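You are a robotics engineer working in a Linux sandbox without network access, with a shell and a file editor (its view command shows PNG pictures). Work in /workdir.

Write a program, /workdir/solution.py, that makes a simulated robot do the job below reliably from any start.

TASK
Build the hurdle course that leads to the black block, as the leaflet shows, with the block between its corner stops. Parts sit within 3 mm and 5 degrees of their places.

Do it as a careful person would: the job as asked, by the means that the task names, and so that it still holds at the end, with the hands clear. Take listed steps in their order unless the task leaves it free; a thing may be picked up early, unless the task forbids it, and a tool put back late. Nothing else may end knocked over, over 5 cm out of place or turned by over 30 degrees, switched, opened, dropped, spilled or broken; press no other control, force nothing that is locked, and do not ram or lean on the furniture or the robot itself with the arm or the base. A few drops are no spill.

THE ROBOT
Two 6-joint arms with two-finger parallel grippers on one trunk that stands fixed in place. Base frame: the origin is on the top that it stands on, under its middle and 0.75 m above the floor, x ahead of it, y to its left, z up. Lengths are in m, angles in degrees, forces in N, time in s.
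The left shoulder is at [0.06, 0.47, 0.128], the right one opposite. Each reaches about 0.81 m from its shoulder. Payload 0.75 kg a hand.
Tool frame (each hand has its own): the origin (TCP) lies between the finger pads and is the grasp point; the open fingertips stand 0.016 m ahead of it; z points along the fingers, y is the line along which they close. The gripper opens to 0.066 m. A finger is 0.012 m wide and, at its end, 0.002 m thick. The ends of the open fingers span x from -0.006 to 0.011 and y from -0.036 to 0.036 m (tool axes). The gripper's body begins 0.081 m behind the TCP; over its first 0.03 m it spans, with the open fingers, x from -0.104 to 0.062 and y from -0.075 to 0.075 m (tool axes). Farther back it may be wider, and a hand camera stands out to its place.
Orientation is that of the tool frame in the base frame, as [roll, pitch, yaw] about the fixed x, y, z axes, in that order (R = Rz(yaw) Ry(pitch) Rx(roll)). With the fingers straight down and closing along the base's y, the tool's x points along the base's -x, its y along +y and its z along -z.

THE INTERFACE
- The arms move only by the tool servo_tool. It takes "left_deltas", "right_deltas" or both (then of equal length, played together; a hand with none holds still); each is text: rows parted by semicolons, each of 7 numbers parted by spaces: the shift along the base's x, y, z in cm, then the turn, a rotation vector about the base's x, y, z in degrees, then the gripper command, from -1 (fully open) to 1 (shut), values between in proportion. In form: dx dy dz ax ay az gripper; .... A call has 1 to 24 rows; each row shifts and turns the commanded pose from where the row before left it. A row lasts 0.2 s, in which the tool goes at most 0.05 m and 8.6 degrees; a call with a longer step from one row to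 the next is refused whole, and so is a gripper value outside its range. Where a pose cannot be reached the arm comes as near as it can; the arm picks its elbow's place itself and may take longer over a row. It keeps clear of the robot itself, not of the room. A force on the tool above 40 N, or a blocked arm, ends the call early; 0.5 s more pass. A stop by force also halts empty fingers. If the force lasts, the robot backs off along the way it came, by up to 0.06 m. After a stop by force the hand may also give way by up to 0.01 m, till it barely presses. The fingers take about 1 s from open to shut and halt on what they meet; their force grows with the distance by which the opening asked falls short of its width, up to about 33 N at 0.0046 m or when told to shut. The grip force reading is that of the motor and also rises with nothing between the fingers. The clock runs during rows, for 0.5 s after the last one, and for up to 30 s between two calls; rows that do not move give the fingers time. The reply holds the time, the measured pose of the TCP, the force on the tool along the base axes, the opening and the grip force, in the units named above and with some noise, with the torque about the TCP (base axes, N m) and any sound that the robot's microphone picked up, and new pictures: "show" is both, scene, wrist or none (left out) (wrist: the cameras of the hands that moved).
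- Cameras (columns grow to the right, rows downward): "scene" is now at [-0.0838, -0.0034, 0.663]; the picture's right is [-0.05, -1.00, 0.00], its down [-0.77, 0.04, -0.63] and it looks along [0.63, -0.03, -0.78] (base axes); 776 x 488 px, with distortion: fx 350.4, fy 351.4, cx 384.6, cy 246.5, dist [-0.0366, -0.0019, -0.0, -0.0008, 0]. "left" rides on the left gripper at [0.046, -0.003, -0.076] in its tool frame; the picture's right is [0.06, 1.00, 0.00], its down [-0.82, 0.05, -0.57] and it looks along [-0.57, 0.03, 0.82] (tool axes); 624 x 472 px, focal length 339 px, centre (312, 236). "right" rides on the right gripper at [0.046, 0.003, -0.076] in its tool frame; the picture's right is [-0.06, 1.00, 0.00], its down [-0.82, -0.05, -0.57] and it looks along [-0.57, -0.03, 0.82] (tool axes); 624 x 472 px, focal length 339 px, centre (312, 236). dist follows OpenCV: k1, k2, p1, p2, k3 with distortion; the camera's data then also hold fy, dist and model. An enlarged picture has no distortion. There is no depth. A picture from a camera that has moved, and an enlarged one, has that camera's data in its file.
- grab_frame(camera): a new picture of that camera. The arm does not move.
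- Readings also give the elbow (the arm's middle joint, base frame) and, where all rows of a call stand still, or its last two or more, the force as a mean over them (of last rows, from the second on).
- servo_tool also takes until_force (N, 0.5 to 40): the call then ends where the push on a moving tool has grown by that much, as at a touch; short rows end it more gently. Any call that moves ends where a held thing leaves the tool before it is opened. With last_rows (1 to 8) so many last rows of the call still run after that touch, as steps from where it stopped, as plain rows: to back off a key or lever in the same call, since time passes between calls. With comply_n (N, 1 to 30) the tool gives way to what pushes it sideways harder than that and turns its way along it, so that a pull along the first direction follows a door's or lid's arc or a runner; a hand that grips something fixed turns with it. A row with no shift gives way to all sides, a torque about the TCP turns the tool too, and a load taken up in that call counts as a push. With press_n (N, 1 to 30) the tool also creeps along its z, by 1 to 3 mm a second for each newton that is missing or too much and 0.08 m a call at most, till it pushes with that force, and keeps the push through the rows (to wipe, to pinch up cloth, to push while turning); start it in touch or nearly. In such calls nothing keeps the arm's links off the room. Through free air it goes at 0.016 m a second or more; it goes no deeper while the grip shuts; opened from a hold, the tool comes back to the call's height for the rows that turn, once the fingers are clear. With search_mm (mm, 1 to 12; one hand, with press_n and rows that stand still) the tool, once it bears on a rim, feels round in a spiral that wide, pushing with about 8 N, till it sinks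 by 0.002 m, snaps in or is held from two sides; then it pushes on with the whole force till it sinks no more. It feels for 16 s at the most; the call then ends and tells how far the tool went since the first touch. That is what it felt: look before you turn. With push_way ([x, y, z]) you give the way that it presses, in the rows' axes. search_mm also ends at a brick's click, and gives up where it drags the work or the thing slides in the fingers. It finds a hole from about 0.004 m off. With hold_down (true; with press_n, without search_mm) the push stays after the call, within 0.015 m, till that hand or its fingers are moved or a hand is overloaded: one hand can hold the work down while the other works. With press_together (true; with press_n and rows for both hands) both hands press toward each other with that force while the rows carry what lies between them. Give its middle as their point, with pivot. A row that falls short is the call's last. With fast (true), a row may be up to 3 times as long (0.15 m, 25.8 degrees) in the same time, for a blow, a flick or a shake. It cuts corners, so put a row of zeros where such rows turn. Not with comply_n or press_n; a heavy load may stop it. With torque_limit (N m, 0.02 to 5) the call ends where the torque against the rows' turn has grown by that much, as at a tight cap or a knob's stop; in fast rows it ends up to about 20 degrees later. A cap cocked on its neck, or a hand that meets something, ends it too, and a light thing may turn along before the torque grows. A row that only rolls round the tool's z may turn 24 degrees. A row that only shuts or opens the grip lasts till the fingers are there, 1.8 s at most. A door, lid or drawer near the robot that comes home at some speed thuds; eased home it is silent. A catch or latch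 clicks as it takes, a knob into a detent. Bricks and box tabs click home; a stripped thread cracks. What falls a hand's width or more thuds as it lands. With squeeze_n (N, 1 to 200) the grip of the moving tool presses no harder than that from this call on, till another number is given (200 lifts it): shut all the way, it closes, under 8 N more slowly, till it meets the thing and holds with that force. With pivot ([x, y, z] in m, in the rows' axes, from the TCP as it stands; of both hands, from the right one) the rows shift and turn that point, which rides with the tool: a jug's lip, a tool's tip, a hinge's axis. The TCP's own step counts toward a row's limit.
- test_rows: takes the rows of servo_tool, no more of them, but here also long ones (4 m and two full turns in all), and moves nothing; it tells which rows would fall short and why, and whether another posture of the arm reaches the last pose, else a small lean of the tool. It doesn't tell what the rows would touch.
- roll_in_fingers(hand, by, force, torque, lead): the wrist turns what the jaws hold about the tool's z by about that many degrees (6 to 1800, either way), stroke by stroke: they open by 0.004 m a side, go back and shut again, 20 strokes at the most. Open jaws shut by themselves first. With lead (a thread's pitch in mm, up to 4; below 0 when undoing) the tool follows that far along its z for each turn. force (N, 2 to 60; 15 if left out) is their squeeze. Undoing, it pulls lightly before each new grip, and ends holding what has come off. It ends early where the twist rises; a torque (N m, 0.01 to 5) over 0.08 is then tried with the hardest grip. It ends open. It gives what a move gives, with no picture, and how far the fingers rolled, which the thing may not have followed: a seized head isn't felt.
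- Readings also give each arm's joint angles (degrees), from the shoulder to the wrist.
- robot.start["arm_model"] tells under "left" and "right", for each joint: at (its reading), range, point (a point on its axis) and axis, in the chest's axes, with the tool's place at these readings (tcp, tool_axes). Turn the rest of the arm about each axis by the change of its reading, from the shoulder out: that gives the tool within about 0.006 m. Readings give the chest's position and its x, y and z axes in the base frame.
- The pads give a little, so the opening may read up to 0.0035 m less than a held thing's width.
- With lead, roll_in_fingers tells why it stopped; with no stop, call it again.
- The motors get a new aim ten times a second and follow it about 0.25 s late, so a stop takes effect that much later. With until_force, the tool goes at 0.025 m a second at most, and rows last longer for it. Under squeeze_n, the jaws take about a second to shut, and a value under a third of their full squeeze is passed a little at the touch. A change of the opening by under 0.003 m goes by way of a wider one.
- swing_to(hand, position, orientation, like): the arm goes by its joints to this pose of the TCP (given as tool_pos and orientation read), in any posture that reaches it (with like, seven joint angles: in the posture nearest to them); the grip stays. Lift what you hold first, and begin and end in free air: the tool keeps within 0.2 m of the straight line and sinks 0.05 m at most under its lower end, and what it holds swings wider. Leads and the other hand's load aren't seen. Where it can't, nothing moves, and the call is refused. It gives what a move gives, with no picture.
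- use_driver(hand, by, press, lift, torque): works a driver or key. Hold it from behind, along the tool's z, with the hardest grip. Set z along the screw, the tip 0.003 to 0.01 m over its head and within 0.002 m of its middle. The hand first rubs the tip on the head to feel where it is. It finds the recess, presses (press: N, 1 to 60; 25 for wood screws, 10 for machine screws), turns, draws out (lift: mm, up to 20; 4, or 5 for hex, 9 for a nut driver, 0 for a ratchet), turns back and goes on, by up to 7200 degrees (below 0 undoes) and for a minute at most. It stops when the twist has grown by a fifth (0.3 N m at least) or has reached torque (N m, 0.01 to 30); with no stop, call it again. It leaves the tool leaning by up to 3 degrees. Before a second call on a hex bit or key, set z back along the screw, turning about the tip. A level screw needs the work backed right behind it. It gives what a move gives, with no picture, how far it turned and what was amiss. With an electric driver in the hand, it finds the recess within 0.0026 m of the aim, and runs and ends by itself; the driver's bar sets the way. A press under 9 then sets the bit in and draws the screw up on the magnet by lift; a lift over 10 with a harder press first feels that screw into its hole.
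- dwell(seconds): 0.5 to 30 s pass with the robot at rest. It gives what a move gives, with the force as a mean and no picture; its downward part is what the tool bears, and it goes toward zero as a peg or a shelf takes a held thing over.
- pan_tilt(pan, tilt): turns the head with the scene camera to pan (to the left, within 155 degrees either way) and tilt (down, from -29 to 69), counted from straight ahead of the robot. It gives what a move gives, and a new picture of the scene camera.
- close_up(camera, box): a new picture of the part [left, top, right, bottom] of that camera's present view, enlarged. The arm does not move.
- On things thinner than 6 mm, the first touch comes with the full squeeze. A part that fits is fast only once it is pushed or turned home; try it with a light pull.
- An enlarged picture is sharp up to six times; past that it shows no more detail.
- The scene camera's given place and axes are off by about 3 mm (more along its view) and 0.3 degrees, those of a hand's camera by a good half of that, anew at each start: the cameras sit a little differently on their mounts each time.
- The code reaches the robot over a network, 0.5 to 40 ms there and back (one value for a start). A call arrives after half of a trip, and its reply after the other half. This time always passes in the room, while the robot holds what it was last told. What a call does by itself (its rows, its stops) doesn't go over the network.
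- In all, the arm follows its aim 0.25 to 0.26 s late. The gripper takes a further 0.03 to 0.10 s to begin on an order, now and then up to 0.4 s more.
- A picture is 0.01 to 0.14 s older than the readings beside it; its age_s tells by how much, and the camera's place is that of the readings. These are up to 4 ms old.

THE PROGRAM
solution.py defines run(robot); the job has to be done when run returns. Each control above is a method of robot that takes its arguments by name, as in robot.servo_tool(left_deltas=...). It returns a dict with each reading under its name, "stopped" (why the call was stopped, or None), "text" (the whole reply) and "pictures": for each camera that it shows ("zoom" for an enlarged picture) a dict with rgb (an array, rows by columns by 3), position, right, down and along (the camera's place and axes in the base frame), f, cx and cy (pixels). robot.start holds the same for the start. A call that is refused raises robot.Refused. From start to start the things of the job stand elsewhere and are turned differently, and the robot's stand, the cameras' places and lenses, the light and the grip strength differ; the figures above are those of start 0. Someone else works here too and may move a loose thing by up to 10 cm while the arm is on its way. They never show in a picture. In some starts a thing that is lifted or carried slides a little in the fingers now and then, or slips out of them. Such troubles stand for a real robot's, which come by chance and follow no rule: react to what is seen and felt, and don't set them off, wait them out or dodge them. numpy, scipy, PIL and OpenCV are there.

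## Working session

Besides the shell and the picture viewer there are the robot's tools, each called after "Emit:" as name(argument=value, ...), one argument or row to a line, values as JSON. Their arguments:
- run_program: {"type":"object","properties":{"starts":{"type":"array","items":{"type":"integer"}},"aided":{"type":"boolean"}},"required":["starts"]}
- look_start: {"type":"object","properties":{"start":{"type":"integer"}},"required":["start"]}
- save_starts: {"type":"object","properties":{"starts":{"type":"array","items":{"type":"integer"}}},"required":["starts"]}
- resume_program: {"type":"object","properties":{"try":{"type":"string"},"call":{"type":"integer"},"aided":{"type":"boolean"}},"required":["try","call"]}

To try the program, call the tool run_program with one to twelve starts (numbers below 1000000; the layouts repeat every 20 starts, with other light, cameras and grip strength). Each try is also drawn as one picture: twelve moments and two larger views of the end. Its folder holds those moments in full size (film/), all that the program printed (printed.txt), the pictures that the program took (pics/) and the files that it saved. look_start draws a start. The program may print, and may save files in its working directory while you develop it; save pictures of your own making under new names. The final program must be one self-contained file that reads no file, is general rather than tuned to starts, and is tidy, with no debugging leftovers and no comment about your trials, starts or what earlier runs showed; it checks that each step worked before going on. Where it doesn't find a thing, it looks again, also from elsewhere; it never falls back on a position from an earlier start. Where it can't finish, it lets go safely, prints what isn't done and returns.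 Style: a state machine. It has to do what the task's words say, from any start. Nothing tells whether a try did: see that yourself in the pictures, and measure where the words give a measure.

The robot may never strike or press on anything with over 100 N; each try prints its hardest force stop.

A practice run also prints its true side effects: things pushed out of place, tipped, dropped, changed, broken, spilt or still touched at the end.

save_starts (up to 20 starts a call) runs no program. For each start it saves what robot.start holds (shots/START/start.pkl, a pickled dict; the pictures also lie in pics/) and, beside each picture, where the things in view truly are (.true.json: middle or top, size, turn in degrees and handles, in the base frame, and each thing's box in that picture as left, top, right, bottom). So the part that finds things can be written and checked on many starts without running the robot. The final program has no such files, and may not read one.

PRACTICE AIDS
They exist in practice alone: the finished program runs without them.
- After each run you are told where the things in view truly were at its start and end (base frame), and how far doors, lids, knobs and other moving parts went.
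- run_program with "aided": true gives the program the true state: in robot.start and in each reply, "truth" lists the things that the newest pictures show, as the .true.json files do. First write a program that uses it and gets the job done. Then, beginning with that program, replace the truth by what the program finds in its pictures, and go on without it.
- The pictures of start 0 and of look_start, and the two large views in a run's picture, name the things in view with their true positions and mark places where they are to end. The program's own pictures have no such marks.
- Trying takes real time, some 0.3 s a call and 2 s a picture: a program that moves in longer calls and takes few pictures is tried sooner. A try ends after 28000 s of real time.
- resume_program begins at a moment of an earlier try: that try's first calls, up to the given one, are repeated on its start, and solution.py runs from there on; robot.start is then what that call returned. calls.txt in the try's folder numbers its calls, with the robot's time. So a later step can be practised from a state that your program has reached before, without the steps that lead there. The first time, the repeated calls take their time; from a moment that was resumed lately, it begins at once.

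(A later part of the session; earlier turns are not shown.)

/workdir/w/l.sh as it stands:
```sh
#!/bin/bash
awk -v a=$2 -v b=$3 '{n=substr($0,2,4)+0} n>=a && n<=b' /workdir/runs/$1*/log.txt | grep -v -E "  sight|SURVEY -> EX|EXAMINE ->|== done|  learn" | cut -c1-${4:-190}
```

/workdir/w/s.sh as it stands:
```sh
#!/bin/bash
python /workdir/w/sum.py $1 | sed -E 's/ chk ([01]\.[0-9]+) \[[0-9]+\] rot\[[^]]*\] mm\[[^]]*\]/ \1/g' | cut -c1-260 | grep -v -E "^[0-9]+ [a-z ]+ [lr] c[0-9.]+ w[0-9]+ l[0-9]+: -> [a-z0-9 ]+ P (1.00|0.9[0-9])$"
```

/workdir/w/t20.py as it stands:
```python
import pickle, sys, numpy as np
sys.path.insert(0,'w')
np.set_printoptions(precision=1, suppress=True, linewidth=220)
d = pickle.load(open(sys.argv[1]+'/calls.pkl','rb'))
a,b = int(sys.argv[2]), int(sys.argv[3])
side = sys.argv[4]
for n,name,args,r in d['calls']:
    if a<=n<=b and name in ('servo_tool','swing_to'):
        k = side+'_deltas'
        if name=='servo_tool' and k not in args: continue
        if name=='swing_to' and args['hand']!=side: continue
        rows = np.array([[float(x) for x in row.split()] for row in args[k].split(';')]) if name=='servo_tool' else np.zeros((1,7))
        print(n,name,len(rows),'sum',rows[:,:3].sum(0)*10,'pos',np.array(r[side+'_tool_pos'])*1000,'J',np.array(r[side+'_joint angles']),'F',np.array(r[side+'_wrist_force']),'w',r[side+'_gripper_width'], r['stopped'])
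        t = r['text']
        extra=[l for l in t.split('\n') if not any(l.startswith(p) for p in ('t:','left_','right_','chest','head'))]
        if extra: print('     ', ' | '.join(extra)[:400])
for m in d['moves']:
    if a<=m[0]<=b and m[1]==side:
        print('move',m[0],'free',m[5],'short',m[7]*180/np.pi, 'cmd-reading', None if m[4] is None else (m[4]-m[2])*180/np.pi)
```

Emit:
run_program(
  starts=[109,110,111,112,113,114,115,118],
  aided=true,
)

```text
start 109: the program ran to its end; ended at 1075 s after 787 calls; force stops 0; side effects: none; picture: runs/023_start109/film.png
truly, at the start (base frame, m): corner stop middle [0.468, -0.243, 0.023], turned -90.0 degrees; corner stop middle [0.468, -0.306, 0.023], turned -90.0 degrees; corner stop middle [0.456, -0.407, 0.022], turned -165.0 degrees; corner stop middle [0.46, -0.447, 0.018], turned 41.0 degrees; block middle [0.485, 0.04, 0.038], turned 163.0 degrees; hurdle post middle [0.439, 0.446, 0.067], turned -87.0 degrees; hurdle post middle [0.369, 0.443, 0.067], turned -87.0 degrees; striped bar middle [0.414, -0.176, 0.006], turned -80.0 degrees; hurdle post middle [0.443, 0.361, 0.053], turned -87.0 degrees; hurdle post middle [0.373, 0.358, 0.053], turned -87.0 degrees; striped bar middle [0.335, -0.291, 0.02], turned -90.0 degrees; hurdle post middle [0.292, 0.269, 0.038], turned -35.0 degrees; hurdle post middle [0.526, -0.053, 0.03], turned 52.0 degrees; striped bar middle [0.282, -0.385, 0.014], turned -119.0 degrees; start cone middle [0.551, -0.424, 0.013], turned 94.0 degrees; course plate middle [0.33, 0.0, 0.009], turned -90.0 degrees
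truly, at the end (base frame, m): corner stop middle [0.381, -0.083, 0.021], turned 180.0 degrees; corner stop middle [0.279, -0.132, 0.021], turned 0.0 degrees; corner stop middle [0.279, -0.083, 0.021], turned -90.0 degrees; block middle [0.331, -0.108, 0.056], turned -90.0 degrees; hurdle post middle [0.389, -0.024, 0.065], turned -90.0 degrees; hurdle post middle [0.271, -0.024, 0.065], turned -90.0 degrees; striped bar middle [0.33, -0.024, 0.124], turned 90.0 degrees; hurdle post middle [0.389, 0.036, 0.051], turned -90.0 degrees; hurdle post middle [0.271, 0.036, 0.051], turned -90.0 degrees; striped bar middle [0.331, 0.096, 0.068], turned -90.0 degrees; hurdle post middle [0.271, 0.096, 0.037], turned -90.0 degrees; hurdle post middle [0.389, 0.096, 0.037], turned 90.0 degrees; striped bar middle [0.331, 0.036, 0.096], turned 90.0 degrees; start cone middle [0.33, 0.142, 0.03], turned -89.0 degrees
truly, parts that move: cardboard flap turns from 0 (shut) to 150 (open) degrees: -0 at the start, -0 to -0 on the way, -0 at the end; right table drawer slides from 0 (shut) to 330 (open) mm: 0 at the start, 0 to 0 on the way, 0 at the end
The bar on the yellow posts does not sit right.
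The bar on the blue posts does not sit right.

start 110: the program ran to its end; ended at 1161 s after 862 calls; force stops 0; side effects: none; picture: runs/023_start110/film.png
truly, at the start (base frame, m): corner stop middle [0.41, -0.117, 0.007], turned 85.0 degrees; corner stop middle [0.418, -0.306, 0.023], turned -90.0 degrees; corner stop middle [0.418, -0.37, 0.023], turned -90.0 degrees; corner stop middle [0.376, -0.492, 0.014], turned 101.0 degrees; block middle [0.431, 0.069, 0.038], turned 27.0 degrees; hurdle post middle [0.359, 0.448, 0.067], turned -84.0 degrees; hurdle post middle [0.289, 0.44, 0.067], turned -84.0 degrees; striped bar middle [0.244, -0.197, 0.014], turned 68.0 degrees; hurdle post middle [0.368, 0.363, 0.053], turned -84.0 degrees; hurdle post middle [0.298, 0.356, 0.053], turned -84.0 degrees; striped bar middle [0.285, -0.29, 0.02], turned -90.0 degrees; hurdle post middle [0.46, 0.458, 0.03], turned -9.0 degrees; hurdle post middle [0.239, 0.356, 0.038], turned -22.0 degrees; striped bar middle [0.297, -0.512, 0.006], turned -94.0 degrees; start cone middle [0.482, -0.496, 0.023], turned 105.0 degrees; course plate middle [0.28, 0.0, 0.009], turned -90.0 degrees
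truly, at the end (base frame, m): corner stop middle [0.331, -0.083, 0.021], turned 180.0 degrees; corner stop middle [0.229, -0.083, 0.021], turned -89.0 degrees; corner stop middle [0.229, -0.132, 0.021], turned 0.0 degrees; block middle [0.281, -0.109, 0.056], turned -90.0 degrees; hurdle post middle [0.221, -0.024, 0.065], turned -90.0 degrees; hurdle post middle [0.339, -0.024, 0.065], turned -90.0 degrees; striped bar middle [0.281, -0.024, 0.124], turned 90.0 degrees; hurdle post middle [0.339, 0.036, 0.051], turned -90.0 degrees; hurdle post middle [0.221, 0.036, 0.051], turned -90.0 degrees; striped bar middle [0.282, 0.036, 0.096], turned -90.0 degrees; hurdle post middle [0.339, 0.096, 0.037], turned -90.0 degrees; hurdle post middle [0.221, 0.096, 0.037], turned -90.0 degrees; striped bar middle [0.281, 0.096, 0.068], turned -90.0 degrees; start cone middle [0.28, 0.142, 0.03], turned 91.0 degrees
truly, parts that move: cardboard flap turns from 0 (shut) to 150 (open) degrees: -0 at the start, -0 to -0 on the way, -0 at the end

start 111: the program ran to its end; ended at 947 s after 711 calls; force stops 0; side effects: none; picture: runs/023_start111/film.png
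truly, at the start (base frame, m): corner stop middle [0.468, -0.193, 0.023], turned -90.0 degrees; corner stop middle [0.468, -0.256, 0.023], turned -90.0 degrees; corner stop middle [0.468, -0.32, 0.023], turned -90.0 degrees; corner stop middle [0.488, -0.484, 0.007], turned 28.0 degrees; block middle [0.493, 0.078, 0.038], turned -94.0 degrees; hurdle post middle [0.44, 0.48, 0.067], turned -86.0 degrees; hurdle post middle [0.37, 0.474, 0.067], turned -85.0 degrees; striped bar middle [0.331, -0.335, 0.014], turned -88.0 degrees; hurdle post middle [0.447, 0.395, 0.053], turned -85.0 degrees; hurdle post middle [0.377, 0.39, 0.053], turned -85.0 degrees; striped bar middle [0.315, -0.44, 0.012], turned -176.0 degrees; hurdle post middle [0.292, 0.445, 0.038], turned -60.0 degrees; hurdle post middle [0.506, 0.215, 0.03], turned 180.0 degrees; striped bar middle [0.53, -0.306, 0.006], turned -174.0 degrees; start cone middle [0.244, -0.287, 0.031], turned 85.0 degrees; course plate middle [0.33, 0.05, 0.009], turned -90.0 degrees
truly, at the end (base frame, m): corner stop middle [0.279, -0.033, 0.021], turned -90.0 degrees; corner stop middle [0.279, -0.082, 0.021], turned 0.0 degrees; corner stop middle [0.381, -0.033, 0.021], turned 180.0 degrees; corner stop middle [0.381, -0.082, 0.021], turned 90.0 degrees; block middle [0.331, -0.058, 0.056], turned -90.0 degrees; hurdle post middle [0.389, 0.026, 0.065], turned -90.0 degrees; hurdle post middle [0.271, 0.026, 0.065], turned -90.0 degrees; striped bar middle [0.33, 0.146, 0.068], turned -90.0 degrees; hurdle post middle [0.389, 0.086, 0.051], turned -90.0 degrees; hurdle post middle [0.271, 0.086, 0.051], turned -90.0 degrees; striped bar middle [0.331, 0.086, 0.096], turned -90.0 degrees; hurdle post middle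 [0.389, 0.146, 0.037], turned -90.0 degrees; hurdle post middle [0.271, 0.146, 0.037], turned 90.0 degrees; striped bar middle [0.331, 0.026, 0.124], turned 90.0 degrees; start cone middle [0.33, 0.192, 0.03], turned -89.0 degrees
The corner stop 3 does not sit right.

start 112: the program ran to its end; ended at 1055 s after 715 calls; force stops 0; side effects: none; picture: runs/023_start112/film.png
truly, at the start (base frame, m): corner stop middle [0.414, -0.187, 0.023], turned -87.0 degrees; corner stop middle [0.418, -0.25, 0.023], turned -87.0 degrees; corner stop middle [0.421, -0.314, 0.023], turned -87.0 degrees; corner stop middle [0.424, -0.377, 0.023], turned -87.0 degrees; block middle [0.427, 0.134, 0.038], turned -171.0 degrees; hurdle post middle [0.364, 0.496, 0.067], turned -88.0 degrees; hurdle post middle [0.294, 0.493, 0.067], turned -88.0 degrees; striped bar middle [0.247, -0.435, 0.012], turned -7.0 degrees; hurdle post middle [0.368, 0.411, 0.053], turned -88.0 degrees; hurdle post middle [0.298, 0.408, 0.053], turned -88.0 degrees; striped bar middle [0.372, -0.404, 0.014], turned 176.0 degrees; hurdle post middle [0.182, 0.362, 0.038], turned 72.0 degrees; hurdle post middle [0.403, 0.391, 0.038], turned -11.0 degrees; striped bar middle [0.488, -0.103, 0.006], turned -167.0 degrees; start cone middle [0.396, -0.084, 0.023], turned -119.0 degrees; drink bottle cap middle [0.581, -0.414, 0.228], turned -65.0 degrees
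truly, at the end (base frame, m): corner stop middle [0.331, -0.083, 0.021], turned 90.0 degrees; corner stop middle [0.229, -0.033, 0.021], turned -90.0 degrees; corner stop middle [0.331, -0.034, 0.021], turned -179.0 degrees; corner stop middle [0.229, -0.083, 0.021], turned 0.0 degrees; block middle [0.282, -0.059, 0.056], turned -91.0 degrees; hurdle post middle [0.221, 0.026, 0.065], turned -90.0 degrees; hurdle post middle [0.339, 0.026, 0.065], turned -90.0 degrees; striped bar middle [0.281, 0.086, 0.096], turned -90.0 degrees; hurdle post middle [0.339, 0.086, 0.051], turned -90.0 degrees; hurdle post middle [0.221, 0.086, 0.051], turned -90.0 degrees; striped bar middle [0.281, 0.146, 0.068], turned 90.0 degrees; hurdle post middle [0.339, 0.146, 0.037], turned 90.0 degrees; hurdle post middle [0.221, 0.146, 0.037], turned -90.0 degrees; striped bar middle [0.279, 0.026, 0.124], turned 92.0 degrees; start cone middle [0.28, 0.192, 0.03], turned 4.0 degrees
truly, parts that move: cardboard flap turns from 0 (shut) to 150 (open) degrees: -0 at the start, -0 to -0 on the way, -0 at the end

start 113: the program ran to its end; ended at 1130 s after 839 calls; force stops 2, the hardest at 40 N; side effects: none; picture: runs/023_start113/film.png
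truly, at the start (base frame, m): corner stop middle [0.468, -0.243, 0.023], turned -90.0 degrees; corner stop middle [0.468, -0.306, 0.023], turned -90.0 degrees; corner stop middle [0.468, -0.37, 0.023], turned -90.0 degrees; corner stop middle [0.464, -0.506, 0.007], turned 107.0 degrees; block middle [0.498, -0.092, 0.038], turned -146.0 degrees; hurdle post middle [0.455, 0.421, 0.067], turned -94.0 degrees; hurdle post middle [0.385, 0.426, 0.067], turned -94.0 degrees; striped bar middle [0.24, -0.232, 0.014], turned 134.0 degrees; hurdle post middle [0.449, 0.336, 0.053], turned -94.0 degrees; hurdle post middle [0.379, 0.341, 0.053], turned -94.0 degrees; striped bar middle [0.362, -0.491, 0.006], turned -100.0 degrees; hurdle post middle [0.345, 0.298, 0.038], turned -140.0 degrees; hurdle post middle [0.253, 0.319, 0.038], turned 44.0 degrees; striped bar middle [0.36, -0.311, 0.014], turned 177.0 degrees; course parts board middle [0.364, 0.342, 0.01], turned -94.0 degrees; course plate middle [0.33, 0.0, 0.009], turned -90.0 degrees
truly, at the end (base frame, m): corner stop middle [0.279, -0.083, 0.021], turned -90.0 degrees; corner stop middle [0.381, -0.084, 0.021], turned 180.0 degrees; corner stop middle [0.279, -0.133, 0.021], turned 0.0 degrees; block middle [0.33, -0.108, 0.056], turned 90.0 degrees; hurdle post middle [0.271, -0.024, 0.065], turned -90.0 degrees; hurdle post middle [0.389, -0.024, 0.065], turned -90.0 degrees; striped bar middle [0.331, 0.096, 0.068], turned -90.0 degrees; hurdle post middle [0.389, 0.036, 0.051], turned -90.0 degrees; hurdle post middle [0.271, 0.036, 0.051], turned -90.0 degrees; striped bar middle [0.331, 0.036, 0.096], turned -90.0 degrees; hurdle post middle [0.271, 0.096, 0.037], turned 90.0 degrees; hurdle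 post middle [0.389, 0.096, 0.037], turned -90.0 degrees; striped bar middle [0.331, -0.024, 0.124], turned 90.0 degrees; start cone middle [0.33, 0.142, 0.03], turned -180.0 degrees
truly, parts that move: cardboard flap turns from 0 (shut) to 150 (open) degrees: -0 at the start, -0 to -0 on the way, -0 at the end; right table drawer slides from 0 (shut) to 330 (open) mm: 0 at the start, 0 to 0 on the way, 0 at the end
Carry was interrupted: stopped in row 5 (left hand): the force on the tool passed its limit at 40 N (the readings are from after the stop); the commanded pose is now the measured one
Carry was interrupted: stopped in row 5 (left hand): the force on the tool passed its limit at 40 N (the readings are from after the stop); the commanded pose is now the measured one

start 114: the program ran to its end; ended at 1193 s after 848 calls; force stops 0; side effects: none; picture: runs/023_start114/film.png
truly, at the start (base frame, m): corner stop middle [0.418, -0.193, 0.023], turned -90.0 degrees; corner stop middle [0.418, -0.256, 0.023], turned -90.0 degrees; corner stop middle [0.418, -0.32, 0.023], turned -90.0 degrees; corner stop middle [0.393, -0.401, 0.018], turned 80.0 degrees; block middle [0.441, -0.038, 0.038], turned -92.0 degrees; hurdle post middle [0.38, 0.466, 0.067], turned -92.0 degrees; hurdle post middle [0.31, 0.468, 0.067], turned -92.0 degrees; striped bar middle [0.516, -0.285, 0.006], turned 137.0 degrees; hurdle post middle [0.378, 0.381, 0.053], turned -92.0 degrees; hurdle post middle [0.308, 0.383, 0.053], turned -92.0 degrees; striped bar middle [0.212, -0.254, 0.014], turned -177.0 degrees; hurdle post middle [0.247, 0.441, 0.038], turned 152.0 degrees; hurdle post middle [0.431, 0.039, 0.03], turned -35.0 degrees; striped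 bar middle [0.231, -0.424, 0.013], turned 36.0 degrees; start cone middle [0.48, -0.381, 0.023], turned -35.0 degrees; course plate middle [0.28, 0.05, 0.009], turned -90.0 degrees
truly, at the end (base frame, m): corner stop middle [0.331, -0.034, 0.021], turned -179.0 degrees; corner stop middle [0.331, -0.082, 0.021], turned 90.0 degrees; corner stop middle [0.229, -0.033, 0.021], turned -90.0 degrees; corner stop middle [0.229, -0.083, 0.021], turned 0.0 degrees; block middle [0.281, -0.058, 0.056], turned 90.0 degrees; hurdle post middle [0.339, 0.026, 0.065], turned -90.0 degrees; hurdle post middle [0.221, 0.026, 0.065], turned -90.0 degrees; striped bar middle [0.279, 0.146, 0.068], turned 90.0 degrees; hurdle post middle [0.339, 0.086, 0.051], turned -90.0 degrees; hurdle post middle [0.221, 0.086, 0.051], turned -90.0 degrees; striped bar middle [0.281, 0.086, 0.096], turned -90.0 degrees; hurdle post middle [0.221, 0.146, 0.037], turned 90.0 degrees; hurdle post middle [0.339, 0.146, 0.037], turned -90.0 degrees; striped bar middle [0.279, 0.026, 0.124], turned -90.0 degrees; start cone middle [0.28, 0.192, 0.03], turned -90.0 degrees
truly, parts that move: cardboard flap turns from 0 (shut) to 150 (open) degrees: -0 at the start, -0 to -0 on the way, -0 at the end

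start 115: the program ran to its end; ended at 1082 s after 800 calls; force stops 0; side effects: none; picture: runs/023_start115/film.png
truly, at the start (base frame, m): corner stop middle [0.468, -0.193, 0.023], turned -90.0 degrees; corner stop middle [0.468, -0.256, 0.023], turned -90.0 degrees; corner stop middle [0.468, -0.32, 0.023], turned -90.0 degrees; corner stop middle [0.525, -0.458, 0.007], turned 81.0 degrees; block middle [0.497, -0.033, 0.038], turned -7.0 degrees; hurdle post middle [0.458, 0.493, 0.067], turned -89.0 degrees; hurdle post middle [0.388, 0.491, 0.067], turned -88.0 degrees; striped bar middle [0.335, -0.185, 0.02], turned -90.0 degrees; hurdle post middle [0.461, 0.408, 0.053], turned -88.0 degrees; hurdle post middle [0.391, 0.406, 0.053], turned -88.0 degrees; striped bar middle [0.352, -0.135, 0.01], turned 99.0 degrees; hurdle post middle [0.495, 0.174, 0.03], turned -94.0 degrees; hurdle post middle [0.333, 0.499, 0.038], turned -45.0 degrees; striped bar middle [0.326, -0.466, 0.01], turned 151.0 degrees; start cone middle [0.366, -0.349, 0.031], turned -135.0 degrees; course parts board middle [0.376, 0.405, 0.01], turned -88.0 degrees
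truly, at the end (base frame, m): corner stop middle [0.279, -0.033, 0.021], turned -90.0 degrees; corner stop middle [0.381, -0.033, 0.021], turned 180.0 degrees; corner stop middle [0.279, -0.083, 0.021], turned 1.0 degrees; corner stop middle [0.381, -0.083, 0.021], turned 90.0 degrees; block middle [0.329, -0.057, 0.056], turned -90.0 degrees; hurdle post middle [0.389, 0.026, 0.065], turned -90.0 degrees; hurdle post middle [0.271, 0.026, 0.065], turned -90.0 degrees; striped bar middle [0.329, 0.146, 0.068], turned -90.0 degrees; hurdle post middle [0.389, 0.086, 0.051], turned -90.0 degrees; hurdle post middle [0.271, 0.086, 0.051], turned -90.0 degrees; striped bar middle [0.331, 0.026, 0.124], turned -90.0 degrees; hurdle post middle [0.389, 0.146, 0.037], turned -90.0 degrees; hurdle post middle [0.271, 0.146, 0.037], turned -90.0 degrees; striped bar middle [0.331, 0.086, 0.096], turned 90.0 degrees; start cone middle [0.33, 0.192, 0.03], turned -90.0 degrees
truly, parts that move: right table drawer slides from 0 (shut) to 330 (open) mm: 0 at the start, 0 to 0 on the way, 0 at the end; cardboard flap turns from 0 (shut) to 150 (open) degrees: -0 at the start, -0 to -0 on the way, -0 at the end
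The fingers did not get hold of the bar.

start 118: the program ran to its end; ended at 1059 s after 727 calls; force stops 0; side effects: none; picture: runs/023_start118/film.png
truly, at the start (base frame, m): corner stop middle [0.468, -0.193, 0.023], turned -90.0 degrees; corner stop middle [0.468, -0.256, 0.023], turned -90.0 degrees; corner stop middle [0.468, -0.32, 0.023], turned -90.0 degrees; corner stop middle [0.468, -0.431, 0.008], turned 1.0 degrees; block middle [0.49, 0.014, 0.038], turned -98.0 degrees; hurdle post middle [0.434, 0.479, 0.067], turned -86.0 degrees; hurdle post middle [0.364, 0.474, 0.067], turned -86.0 degrees; striped bar middle [0.521, -0.413, 0.006], turned 2.0 degrees; hurdle post middle [0.44, 0.394, 0.053], turned -86.0 degrees; hurdle post middle [0.37, 0.389, 0.053], turned -86.0 degrees; striped bar middle [0.401, -0.437, 0.012], turned 7.0 degrees; hurdle post middle [0.514, 0.097, 0.03], turned 8.0 degrees; hurdle post middle [0.495, 0.185, 0.03], turned 17.0 degrees; striped bar middle [0.303, -0.437, 0.012], turned -14.0 degrees; start cone middle [0.512, -0.126, 0.013], turned -77.0 degrees; course plate middle [0.33, 0.05, 0.009], turned -90.0 degrees
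truly, at the end (base frame, m): corner stop middle [0.381, -0.033, 0.021], turned 180.0 degrees; corner stop middle [0.279, -0.034, 0.021], turned -90.0 degrees; corner stop middle [0.279, -0.083, 0.021], turned 0.0 degrees; corner stop middle [0.381, -0.083, 0.021], turned 91.0 degrees; block middle [0.331, -0.058, 0.056], turned -90.0 degrees; hurdle post middle [0.271, 0.026, 0.065], turned -90.0 degrees; hurdle post middle [0.389, 0.026, 0.065], turned -90.0 degrees; striped bar middle [0.331, 0.026, 0.124], turned -90.0 degrees; hurdle post middle [0.389, 0.086, 0.051], turned -90.0 degrees; hurdle post middle [0.271, 0.086, 0.051], turned -90.0 degrees; striped bar middle [0.33, 0.086, 0.096], turned 90.0 degrees; hurdle post middle [0.389, 0.146, 0.037], turned -90.0 degrees; hurdle post middle [0.271, 0.146, 0.037], turned -90.0 degrees; striped bar middle [0.331, 0.146, 0.068], turned -90.0 degrees; start cone middle [0.33, 0.192, 0.03], turned -179.0 degrees
truly, parts that move: cardboard flap turns from 0 (shut) to 150 (open) degrees: -0 at the start, -0 to -0 on the way, -0 at the end; right table drawer slides from 0 (shut) to 330 (open) mm: 0 at the start, 0 to 0 on the way, 0 at the end
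The start cone is not where it was.
```

```bash
cd /workdir; w/s.sh 023 | grep -v -E "^   verify" | cut -c1-210; python w/fin.py 023
```

```text
## 023_start109
497 start cone r c17.6 w26 l23: -> spot [ 412. -346.   21.] lean 25
522 start cone r c11.7 w26 l36: -> spot [ 125. -115.   11.] lean 53
614 bar r c0.8 w12 l0: -> bar on the yellow posts lean 10 P !!639 PRINT The bar on the yellow posts does not sit right. 0.94
## 023_start110
219 corner stop r c13.8 w12 l18: re -> spot [253.   4.  28.] lean 49
247 corner stop r c8.3 w12 l50: -> corner stop 2 lean 39 x x x x x x x x x x x x x x -> spot [264. -61.  24.] lean 61
448 block l c4.7 w51 l20: -> spot [ 100. -140.    0.] lean 19 -> spot [ 100. -140.    0.] lean 18 (held@467 [0.54, 1.0])
703 start cone r c3.4 w26 l25: -> start cone lean 26 P (held@726 [0.52, 0.0]) 1.00
737 bar r c1.0 w12 l0: -> bar on the green posts lean 21 P P 0.91
## 023_start111
193 corner stop r c0.4 w28 l2: -> corner stop 3 lean 4 P !!224 PRINT The corner stop 3 does not sit right. 0.98
230 corner stop r c0.3 w28 l5: rechoose
233 corner stop r c1.5 w38 l29: -> corner stop 2 lean 9 x -> corner stop 2 lean 24 x P 0.99
529 start cone r c8.3 w26 l25: -> spot [ 115. -125.   11.] lean 24
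557 start cone l c3.4 w26 l25: -> start cone lean 25 P (held@585 [0.55, 1.0]) 1.00
## 023_start112
261 block l c1.4 w51 l21: -> block lean 20 P 0.76
498 start cone l c6.0 w26 l25: -> start cone lean 27 P x x P 1.00
603 bar r c1.2 w12 l11: -> bar on the yellow posts lean 20 P 0.89
635 bar r c10.0 w12 l20: rechoose !!639 CHOOSE -> SEARCH !!642 SEARCH -> EXAMINE
642 bar r c10.0 w12 l20: rechoose
## 023_start113
225 corner stop r c1.9 w38 l24: -> corner stop 2 lean 20 x x P -> spot [157. -70.  13.] lean 16
297 corner stop r c1.5 w38 l30: -> corner stop 2 lean 10 x -> corner stop 2 lean 27 P 0.99
352 block l c7.9 w51 l40: (held@365 [0.52, 0.93]) !!366 STOPPED stopped in row 5 (left hand): the force on the tool passed its limit at 40 N (the readings are from af !!366 PRINT Carry was interrupted: stopped 
389 block r c0.0 w51 l0: -> block lean 0 -> block lean 0 P 0.96
673 bar r c1.4 w12 l10: re re re re rechoose
683 bar r c1.5 w12 l6: re -> bar on the green posts lean 23 x P P 0.90
## 023_start114
122 corner stop r c0.3 w28 l0: -> corner stop 1 lean 0 x x P x P -> spot [230. -51.  28.] lean 12
237 corner stop r c0.4 w28 l0: -> corner stop 2 lean 1 (held@252 [0.55, 0.0]) P (held@261 [0.59, 0.0]) 0.99
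272 corner stop r c2.0 w38 l29: -> corner stop 4 lean 6 P -> spot [307.  42.  31.] lean 18
349 corner stop r c2.0 w28 l11: -> corner stop 1 lean 21 x x x -> corner stop 1 lean 30 x P (held@416 [0.49, 0.97]) 0.91
661 start cone r c8.4 w26 l25: -> spot [  90. -145.   11.] lean 24
## 023_start115
239 corner stop r c1.7 w38 l33: (remeasure@242 [0.57]) -> corner stop 2 lean 14 P 0.97
275 block r c7.0 w51 l50: -> block lean 50 (held@294 [0.52, 1.0]) P (held@301 [0.52, 0.93]) 0.97
526 start cone r c8.4 w26 l25: -> spot [145. -95.  11.] lean 25
556 start cone l c3.4 w26 l25: -> start cone lean 24 P (held@577 [0.58, 1.0]) 1.00
621 bar r c1.3 w12 l7: !!633 PRINT The fingers did not get hold of the bar.
646 bar r c1.3 w12 l13: -> bar on the yellow posts lean 23 x P P P 0.93
721 bar r c6.4 w12 l3: rechoose
725 bar r c6.7 w12 l3: -> spot [145.  95.   6.] lean 9
752 bar l c0.1 w12 l0: -> bar on the blue posts lean 0 P 0.97 !!800 VERIFY -> FINISH [ 800 1193] 
## 023_start118
473 start cone r c17.3 w26 l3: re -> spot [ 352. -215.   21.] lean 34
504 start cone r c10.5 w26 l44: (remeasure@507 [0.0]) !!507 PRINT The start cone is not where it was.
518 start cone r c10.9 w26 l36: -> spot [ 115. -125.   11.] lean 55
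547 start cone l c3.4 w26 l25: -> spot [ 175. -145.   11.] lean 25
605 bar r c3.4 w12 l5: -> bar on the green posts lean 41 P P 0.97
109 14 block [ 1.  -0.2  0. ] 0.0 bars x [0. 1. 1.] stop max 0.4 [0. 0. 0.] post/cone 0.2 0.0
110 15 block [ 1.  -1.2  0. ] 0.0 bars x [1. 2. 1.] stop max 0.4 [0. 1. 0. 0.] post/cone 0.2 0.0
111 15 block [ 1.  -0.2  0. ] 0.0 bars x [1. 1. 0.] stop max 0.4 [0. 0. 0. 0.] post/cone 0.2 0.0
112 15 block [ 2.  -1.2  0. ] -1.0 bars x [-1.  1.  1.] stop max 0.8 [0. 0. 0. 1.] post/cone 0.2 0.0
113 15 block [ 0.  -0.2  0. ] 0.0 bars x [1. 1. 1.] stop max 0.8 [ 0.  0. -1.  0.] post/cone 0.2 0.0
114 15 block [ 1.  -0.2  0. ] 0.0 bars x [-1.  1. -1.] stop max 0.8 [0. 0. 0. 1.] post/cone 0.2 0.0
115 15 block [-1.   0.8  0. ] 0.0 bars x [ 1.  1. -1.] stop max 0.6 [1. 0. 0. 0.] post/cone 0.2 0.0
118 15 block [ 1.  -0.2  0. ] 0.0 bars x [1. 0. 1.] stop max 0.8 [0. 0. 1. 0.] post/cone 0.2 0.0
```

```bash
cd /workdir && python w/t20.py runs/023_start113 360 376 left | grep -v "joints allow" | cut -c1-200 | grep -v "^move"; w/l.sh 023_start113 352 389 150 | sed -E 's/ +/ /g' | cut -c1-150
```

```text
360 servo_tool 3 sum [ 1.2 -2.   7.8] pos [495.6 -72.3  53. ] J [50.3 53.6  0.  45.6  4.7 43.  -8.3] F [ 7.4 -7.6 -3.7] w 0.0659 None
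361 servo_tool 3 sum [-3.4 -3.   0.8] pos [494.1 -74.1  54.8] J [50.3 53.5  0.  45.5  5.5 43.  -8.7] F [ 0.3  0.4 -5.2] w 0.0659 None
362 servo_tool 2 sum [0. 0. 0.] pos [493.7 -74.5  55.3] J [50.4 53.5  0.  45.5  5.4 43.  -8.8] F [ 7.6 -9.5 -0.1] w 0.0503 None
363 servo_tool 10 sum [-1.7  0.9 28.7] pos [491.6 -73.3  70.3] J [50.4 53.   0.  43.1  5.3 47.  -8.6] F [  2.2  -1.6 -10. ] w 0.0503 None
366 servo_tool 19 sum [-348.2 -109.8  -37.1] pos [479.6 -68.   76.6] J [50.9 51.7  0.  43.1  5.2 51.6 -8.4] F [-5.   7.7 -3.9] w 0.0503 stopped in row 5 (left hand): the force on the tool passed its l
367 servo_tool 5 sum [ 0.  0. 25.] pos [481.3 -69.4 100.4] J [50.8 52.   0.  38.   5.  56.1 -8. ] F [-12.2  15.   -6.7] w 0.0503 None
370 servo_tool 20 sum [-337.8 -118.1  -23.6] pos [475.7 -65.6 102.8] J [51.  52.1  0.  36.6  4.8 59.8 -7.6] F [-11.7  15.6  -5.9] w 0.0503 stopped in row 5 (left hand): the force on the tool passed it
371 servo_tool 5 sum [ 0.  0. 25.] pos [477.8 -64.7 131.5] J [50.7 53.   0.  29.6  4.7 65.5 -7.3] F [-15.4  19.2  -6.3] w 0.0503 None
374 servo_tool 17 sum [-333.7 -123.5  -54.7] pos [ 146.2 -186.6   85. ] J [ 80.3  43.2   0.   59.1  11.4  41.1 -16.1] F [-1.  -0.7  1.1] w 0.0503 None
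[ 352 564] CHOOSE -> INSPECT block left cost 7.9 w51 open 66 lean 40 at [493. -80. 59.]
[ 355 571] remeasure block True [0.82 0.99] [ 62 132] merits [2.46] rot[-0.1 -0.2 0. ] mm[0.1 0.1 0.8] truth e=[ 0.6 0.8 -0.1] tilt 1/0 yaw 124.5
[ 355 571] INSPECT -> GRASP block left cost 7.8 w51 open 66 lean 40 at [493. -80. 60.]
[ 363 578] GRASP -> CARRY 
[ 365 581] held [0.52 0.93] [31 80] rot[-0.4 -0.2 0.7] mm[-1.1 0.5 0.6] w 50.30 truth e=[ 0.9 0.4 -0.3] tilt 1/1 yaw 124.0/-146.0
[ 366 582] STOPPED stopped in row 5 (left hand): the force on the tool passed its limit at 40 N (the readings are from after the stop); the commanded
[ 366 582] PRINT Carry was interrupted: stopped in row 5 (left hand): the force on the tool passed its limit at 40 N (the readings are from after the
[ 366 582] CARRY -> RECOVER spot [ 145. -210. 0.] lean 36
[ 367 583] RECOVER -> CARRY 
[ 369 585] held [0.48 0.95] [29 89] rot[-0.1 -0. 0.1] mm[-0. 0. -0.] w 50.30 truth e=[ 0.7 0. -0.3] tilt 4/4 yaw 123.4/-147.0
[ 370 586] STOPPED stopped in row 5 (left hand): the force on the tool passed its limit at 40 N (the readings are from after the stop); the commanded
[ 370 586] PRINT Carry was interrupted: stopped in row 5 (left hand): the force on the tool passed its limit at 40 N (the readings are from after the
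[ 370 586] CARRY -> RECOVER spot [ 145. -210. 0.] lean 34
[ 371 588] RECOVER -> CARRY 
[ 373 590] held [0.47 0.91] [28 86] rot[ 0.3 0.2 -0.3] mm[ 0. -0.1 -0. ] w 50.30 truth e=[0.8 0.1 0.4] tilt 6/6 yaw 123.4/-147.0
[ 374 593] CARRY -> SEAT spot [ 145. -210. 0.] lean 40
[ 376 594] held [0.68 1. ] [41 41] rot[-0.5 -0.5 -0.3] mm[-0.3 0.3 -0. ] w 50.30 truth e=[ 0.8 -0.9 -0.1] tilt 0/1 yaw 90.7/-180.0
[ 379 597] SEAT -> RELEASE 
[ 382 602] remeasure block True [0.68] [47] merits [1.93 1.39 1.35] rot[-0.3 0. -0.6] mm[-1.1 2. -0.3] truth e=[ 1.2 0.4 -0.7] tilt 0/0 yaw 89
[ 382 602] RELEASE -> SURVEY 
[ 389 614] CHOOSE -> INSPECT block right cost 0.0 w51 open 66 lean 0 at [ 144. -205. 58.]
```

```bash
cd /workdir && f(){ w/l.sh $1 $2 $3 200 | grep -v -E "SURVEY|RELEASE ->" | sed -E 's/ +/ /g; s/merits \[[^]]*\]//' | cut -c1-${4:-165}; echo; }; f 023_start115 621 646; python w/t20.py runs/023_start115 625 633 right | grep -v "joints allow" | cut -c1-130 | grep -v "^move"; f 023_start112 635 690
```

```text
[ 621 897] CHOOSE -> INSPECT bar right cost 1.3 w12 open 28 lean 7 at [ 319. -469. 23.]
[ 624 901] remeasure bar True [0.95 0.93] [62 95]  rot[ 0.1 -0.1 0.1] mm[ 0.1 0.6 -0. ] truth e=[-0.9 0.7 0.7] tilt 3/11 yaw 60.8/151.0
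[ 624 903] INSPECT -> GRASP bar right cost 1.3 w12 open 28 lean 7 at [ 319. -469. 23.]
[ 633 908] PRINT The fingers did not get hold of the bar.
[ 646 923] remeasure bar True [1. 0.9] [108 92]  rot[ 0.1 -0.1 0.1] mm[-1.5 1. 1.1] truth e=[-1.1 0.2 1.3] tilt 3/11 yaw 60.8/151.0
[ 646 924] CHOOSE -> INSPECT bar right cost 1.3 w12 open 28 lean 13 at [ 320. -468. 24.]

625 servo_tool 3 sum [1.6 1.6 4.1] pos [ 325.7 -461.    63.5] J [  4.   -5.7   0.  130.2  -3.1  58.7 127.7] F [ 8.3 -0.2 -0.1] w 0
626 servo_tool 4 sum [ -3.7  -0.8 -22.7] pos [ 322.9 -461.1   46.2] J [  3.9  -3.7   0.  131.9  -3.1  55.5 127.7] F [1.1 1.2 4.7] 
627 servo_tool 3 sum [13.7  1.  17.8] pos [ 331.2 -461.5   53.8] J [  3.8  -4.4   0.  130.8  -3.3  55.5 127.7] F [ 2.   1.  -4.3] 
628 servo_tool 3 sum [-12.3  -1.6 -15.6] pos [ 323.8 -463.    48.4] J [  3.8  -4.    0.  131.8  -3.7  55.6 128. ] F [ 0.  -0.2  3.
629 servo_tool 3 sum [10.2  2.  13.4] pos [ 327.8 -461.7   51.9] J [  3.9  -4.2   0.  131.1  -3.4  55.8 127.4] F [ 0.8 -0.1 -4.5] 
630 servo_tool 5 sum [ -9.9  -8.5 -39.3] pos [ 325.8 -467.4   22.4] J [  2.6  -0.3   0.  133.8  -3.5  49.3 127.7] F [0.7 0.4 5.3] 
631 servo_tool 3 sum [2.3 5.  8. ] pos [ 325.5 -463.5   22.7] J [  3.4  -0.5   0.  133.9  -3.5  49.3 128.1] F [ 8.4 -0.8 -2.7] w 0
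632 servo_tool 2 sum [-0.6 -0.5  0.2] pos [ 325.5 -463.5   23. ] J [  3.4  -0.6   0.  134.   -3.5  49.3 128.1] F [ 8.5  0.3 -2.9] 
633 servo_tool 3 sum [-0.5 -5.2  0.1] pos [ 325.1 -469.4   23.3] J [  2.4  -0.6   0.  134.   -4.1  49.4 128.1] F [ 4.6 -1.6 -3.8] 
[ 635 968] CHOOSE -> INSPECT bar right cost 10.0 w12 open 19 lean 20 at [ 494. -140. 20.]
[ 639 987] remeasure bar True [0.9 0.97] [ 83 100]  rot[0. 0. 0.] mm[-0.2 0.7 -0.1] truth e=[1. 1.6 0.4] tilt 0/47 yaw 103.4/-167.0
[ 639 987] INSPECT -> CHOOSE bar right cost 10.0 w12 open 19 lean 20 at [ 494. -140. 20.]
[ 639 987] CHOOSE -> SEARCH 
[ 642 993] remeasure bar True [1. 0.97] [102 100]  rot[ 0. 0. -0.] mm[0.1 0.3 0.3] truth e=[1.1 1.9 0.7] tilt 0/47 yaw 103.4/-167.0
[ 642 993] SEARCH -> EXAMINE 
[ 642 1026] CHOOSE -> INSPECT bar right cost 10.0 w12 open 19 lean 20 at [ 494. -139. 20.]
[ 645 1040] remeasure bar True [0.89 0.97] [ 82 100]  rot[-0. -0. 0.] mm[-0.1 -0.4 -0.3] truth e=[1. 1.5 0.5] tilt 0/47 yaw 103.4/-167.0
[ 645 1041] INSPECT -> CHOOSE bar right cost 10.0 w12 open 19 lean 20 at [ 494. -139. 20.]
[ 645 1041] CHOOSE -> SHOVE 
[ 665 1080] remeasure bar True [1. 0.98] [104 101]  rot[-0.2 -0. -0.1] mm[-0.2 -0.1 0.5] truth e=[1.4 1.1 0.7] tilt 0/99 yaw 103.4/13.0
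[ 665 1081] CHOOSE -> INSPECT bar right cost 2.6 w12 open 19 lean 10 at [ 472. -122. 18.]
[ 668 1084] remeasure bar True [0.99 0.98] [ 68 101]  rot[-0.1 -0. -0.1] mm[-0.1 0.5 -0.3] truth e=[1.4 1.7 0.5] tilt 0/99 yaw 103.3/13.0
[ 668 1085] INSPECT -> GRASP bar right cost 2.5 w12 open 19 lean 10 at [ 472. -122. 18.]
[ 673 1089] GRASP -> CARRY 
[ 675 1090] held [0.94 0.96] [63 67] rot[-0. 0.2 0.2] mm[ 1.3 -0.4 0.3] w 10.80 truth e=[1.6 1.9 0.6] tilt 0/98 yaw 102.7/12.0
[ 677 1098] CARRY -> SEAT bar on the blue posts lean 10
[ 679 1100] held [0.87 0. ] [58 0] rot[-0. -0.2 0. ] mm[-0.1 0. 0.3] w 10.80 truth e=[0.7 0.1 0.6] tilt 1/97 yaw 0.7/-88.0
[ 687 1107] push True [ 0.7 -2.1 15. ] [-1.3 -1.1 11.3] [ 0.4 0.3 10.5] [ 0.9 -1.5 8.6] [-1.3 -1. 7.4] [0.2 0. 6.9] *[-0. 0.8 0.5]
[ 689 1108] held [0.88 0. ] [59 0] rot[ 0. 0.1 -0. ] mm[ 0. -0. -0.1] w 10.80 truth e=[0.5 0.8 0.4] tilt 0/98 yaw 0.3/-90.0
[ 689 1108] SEAT -> RELEASE 
```

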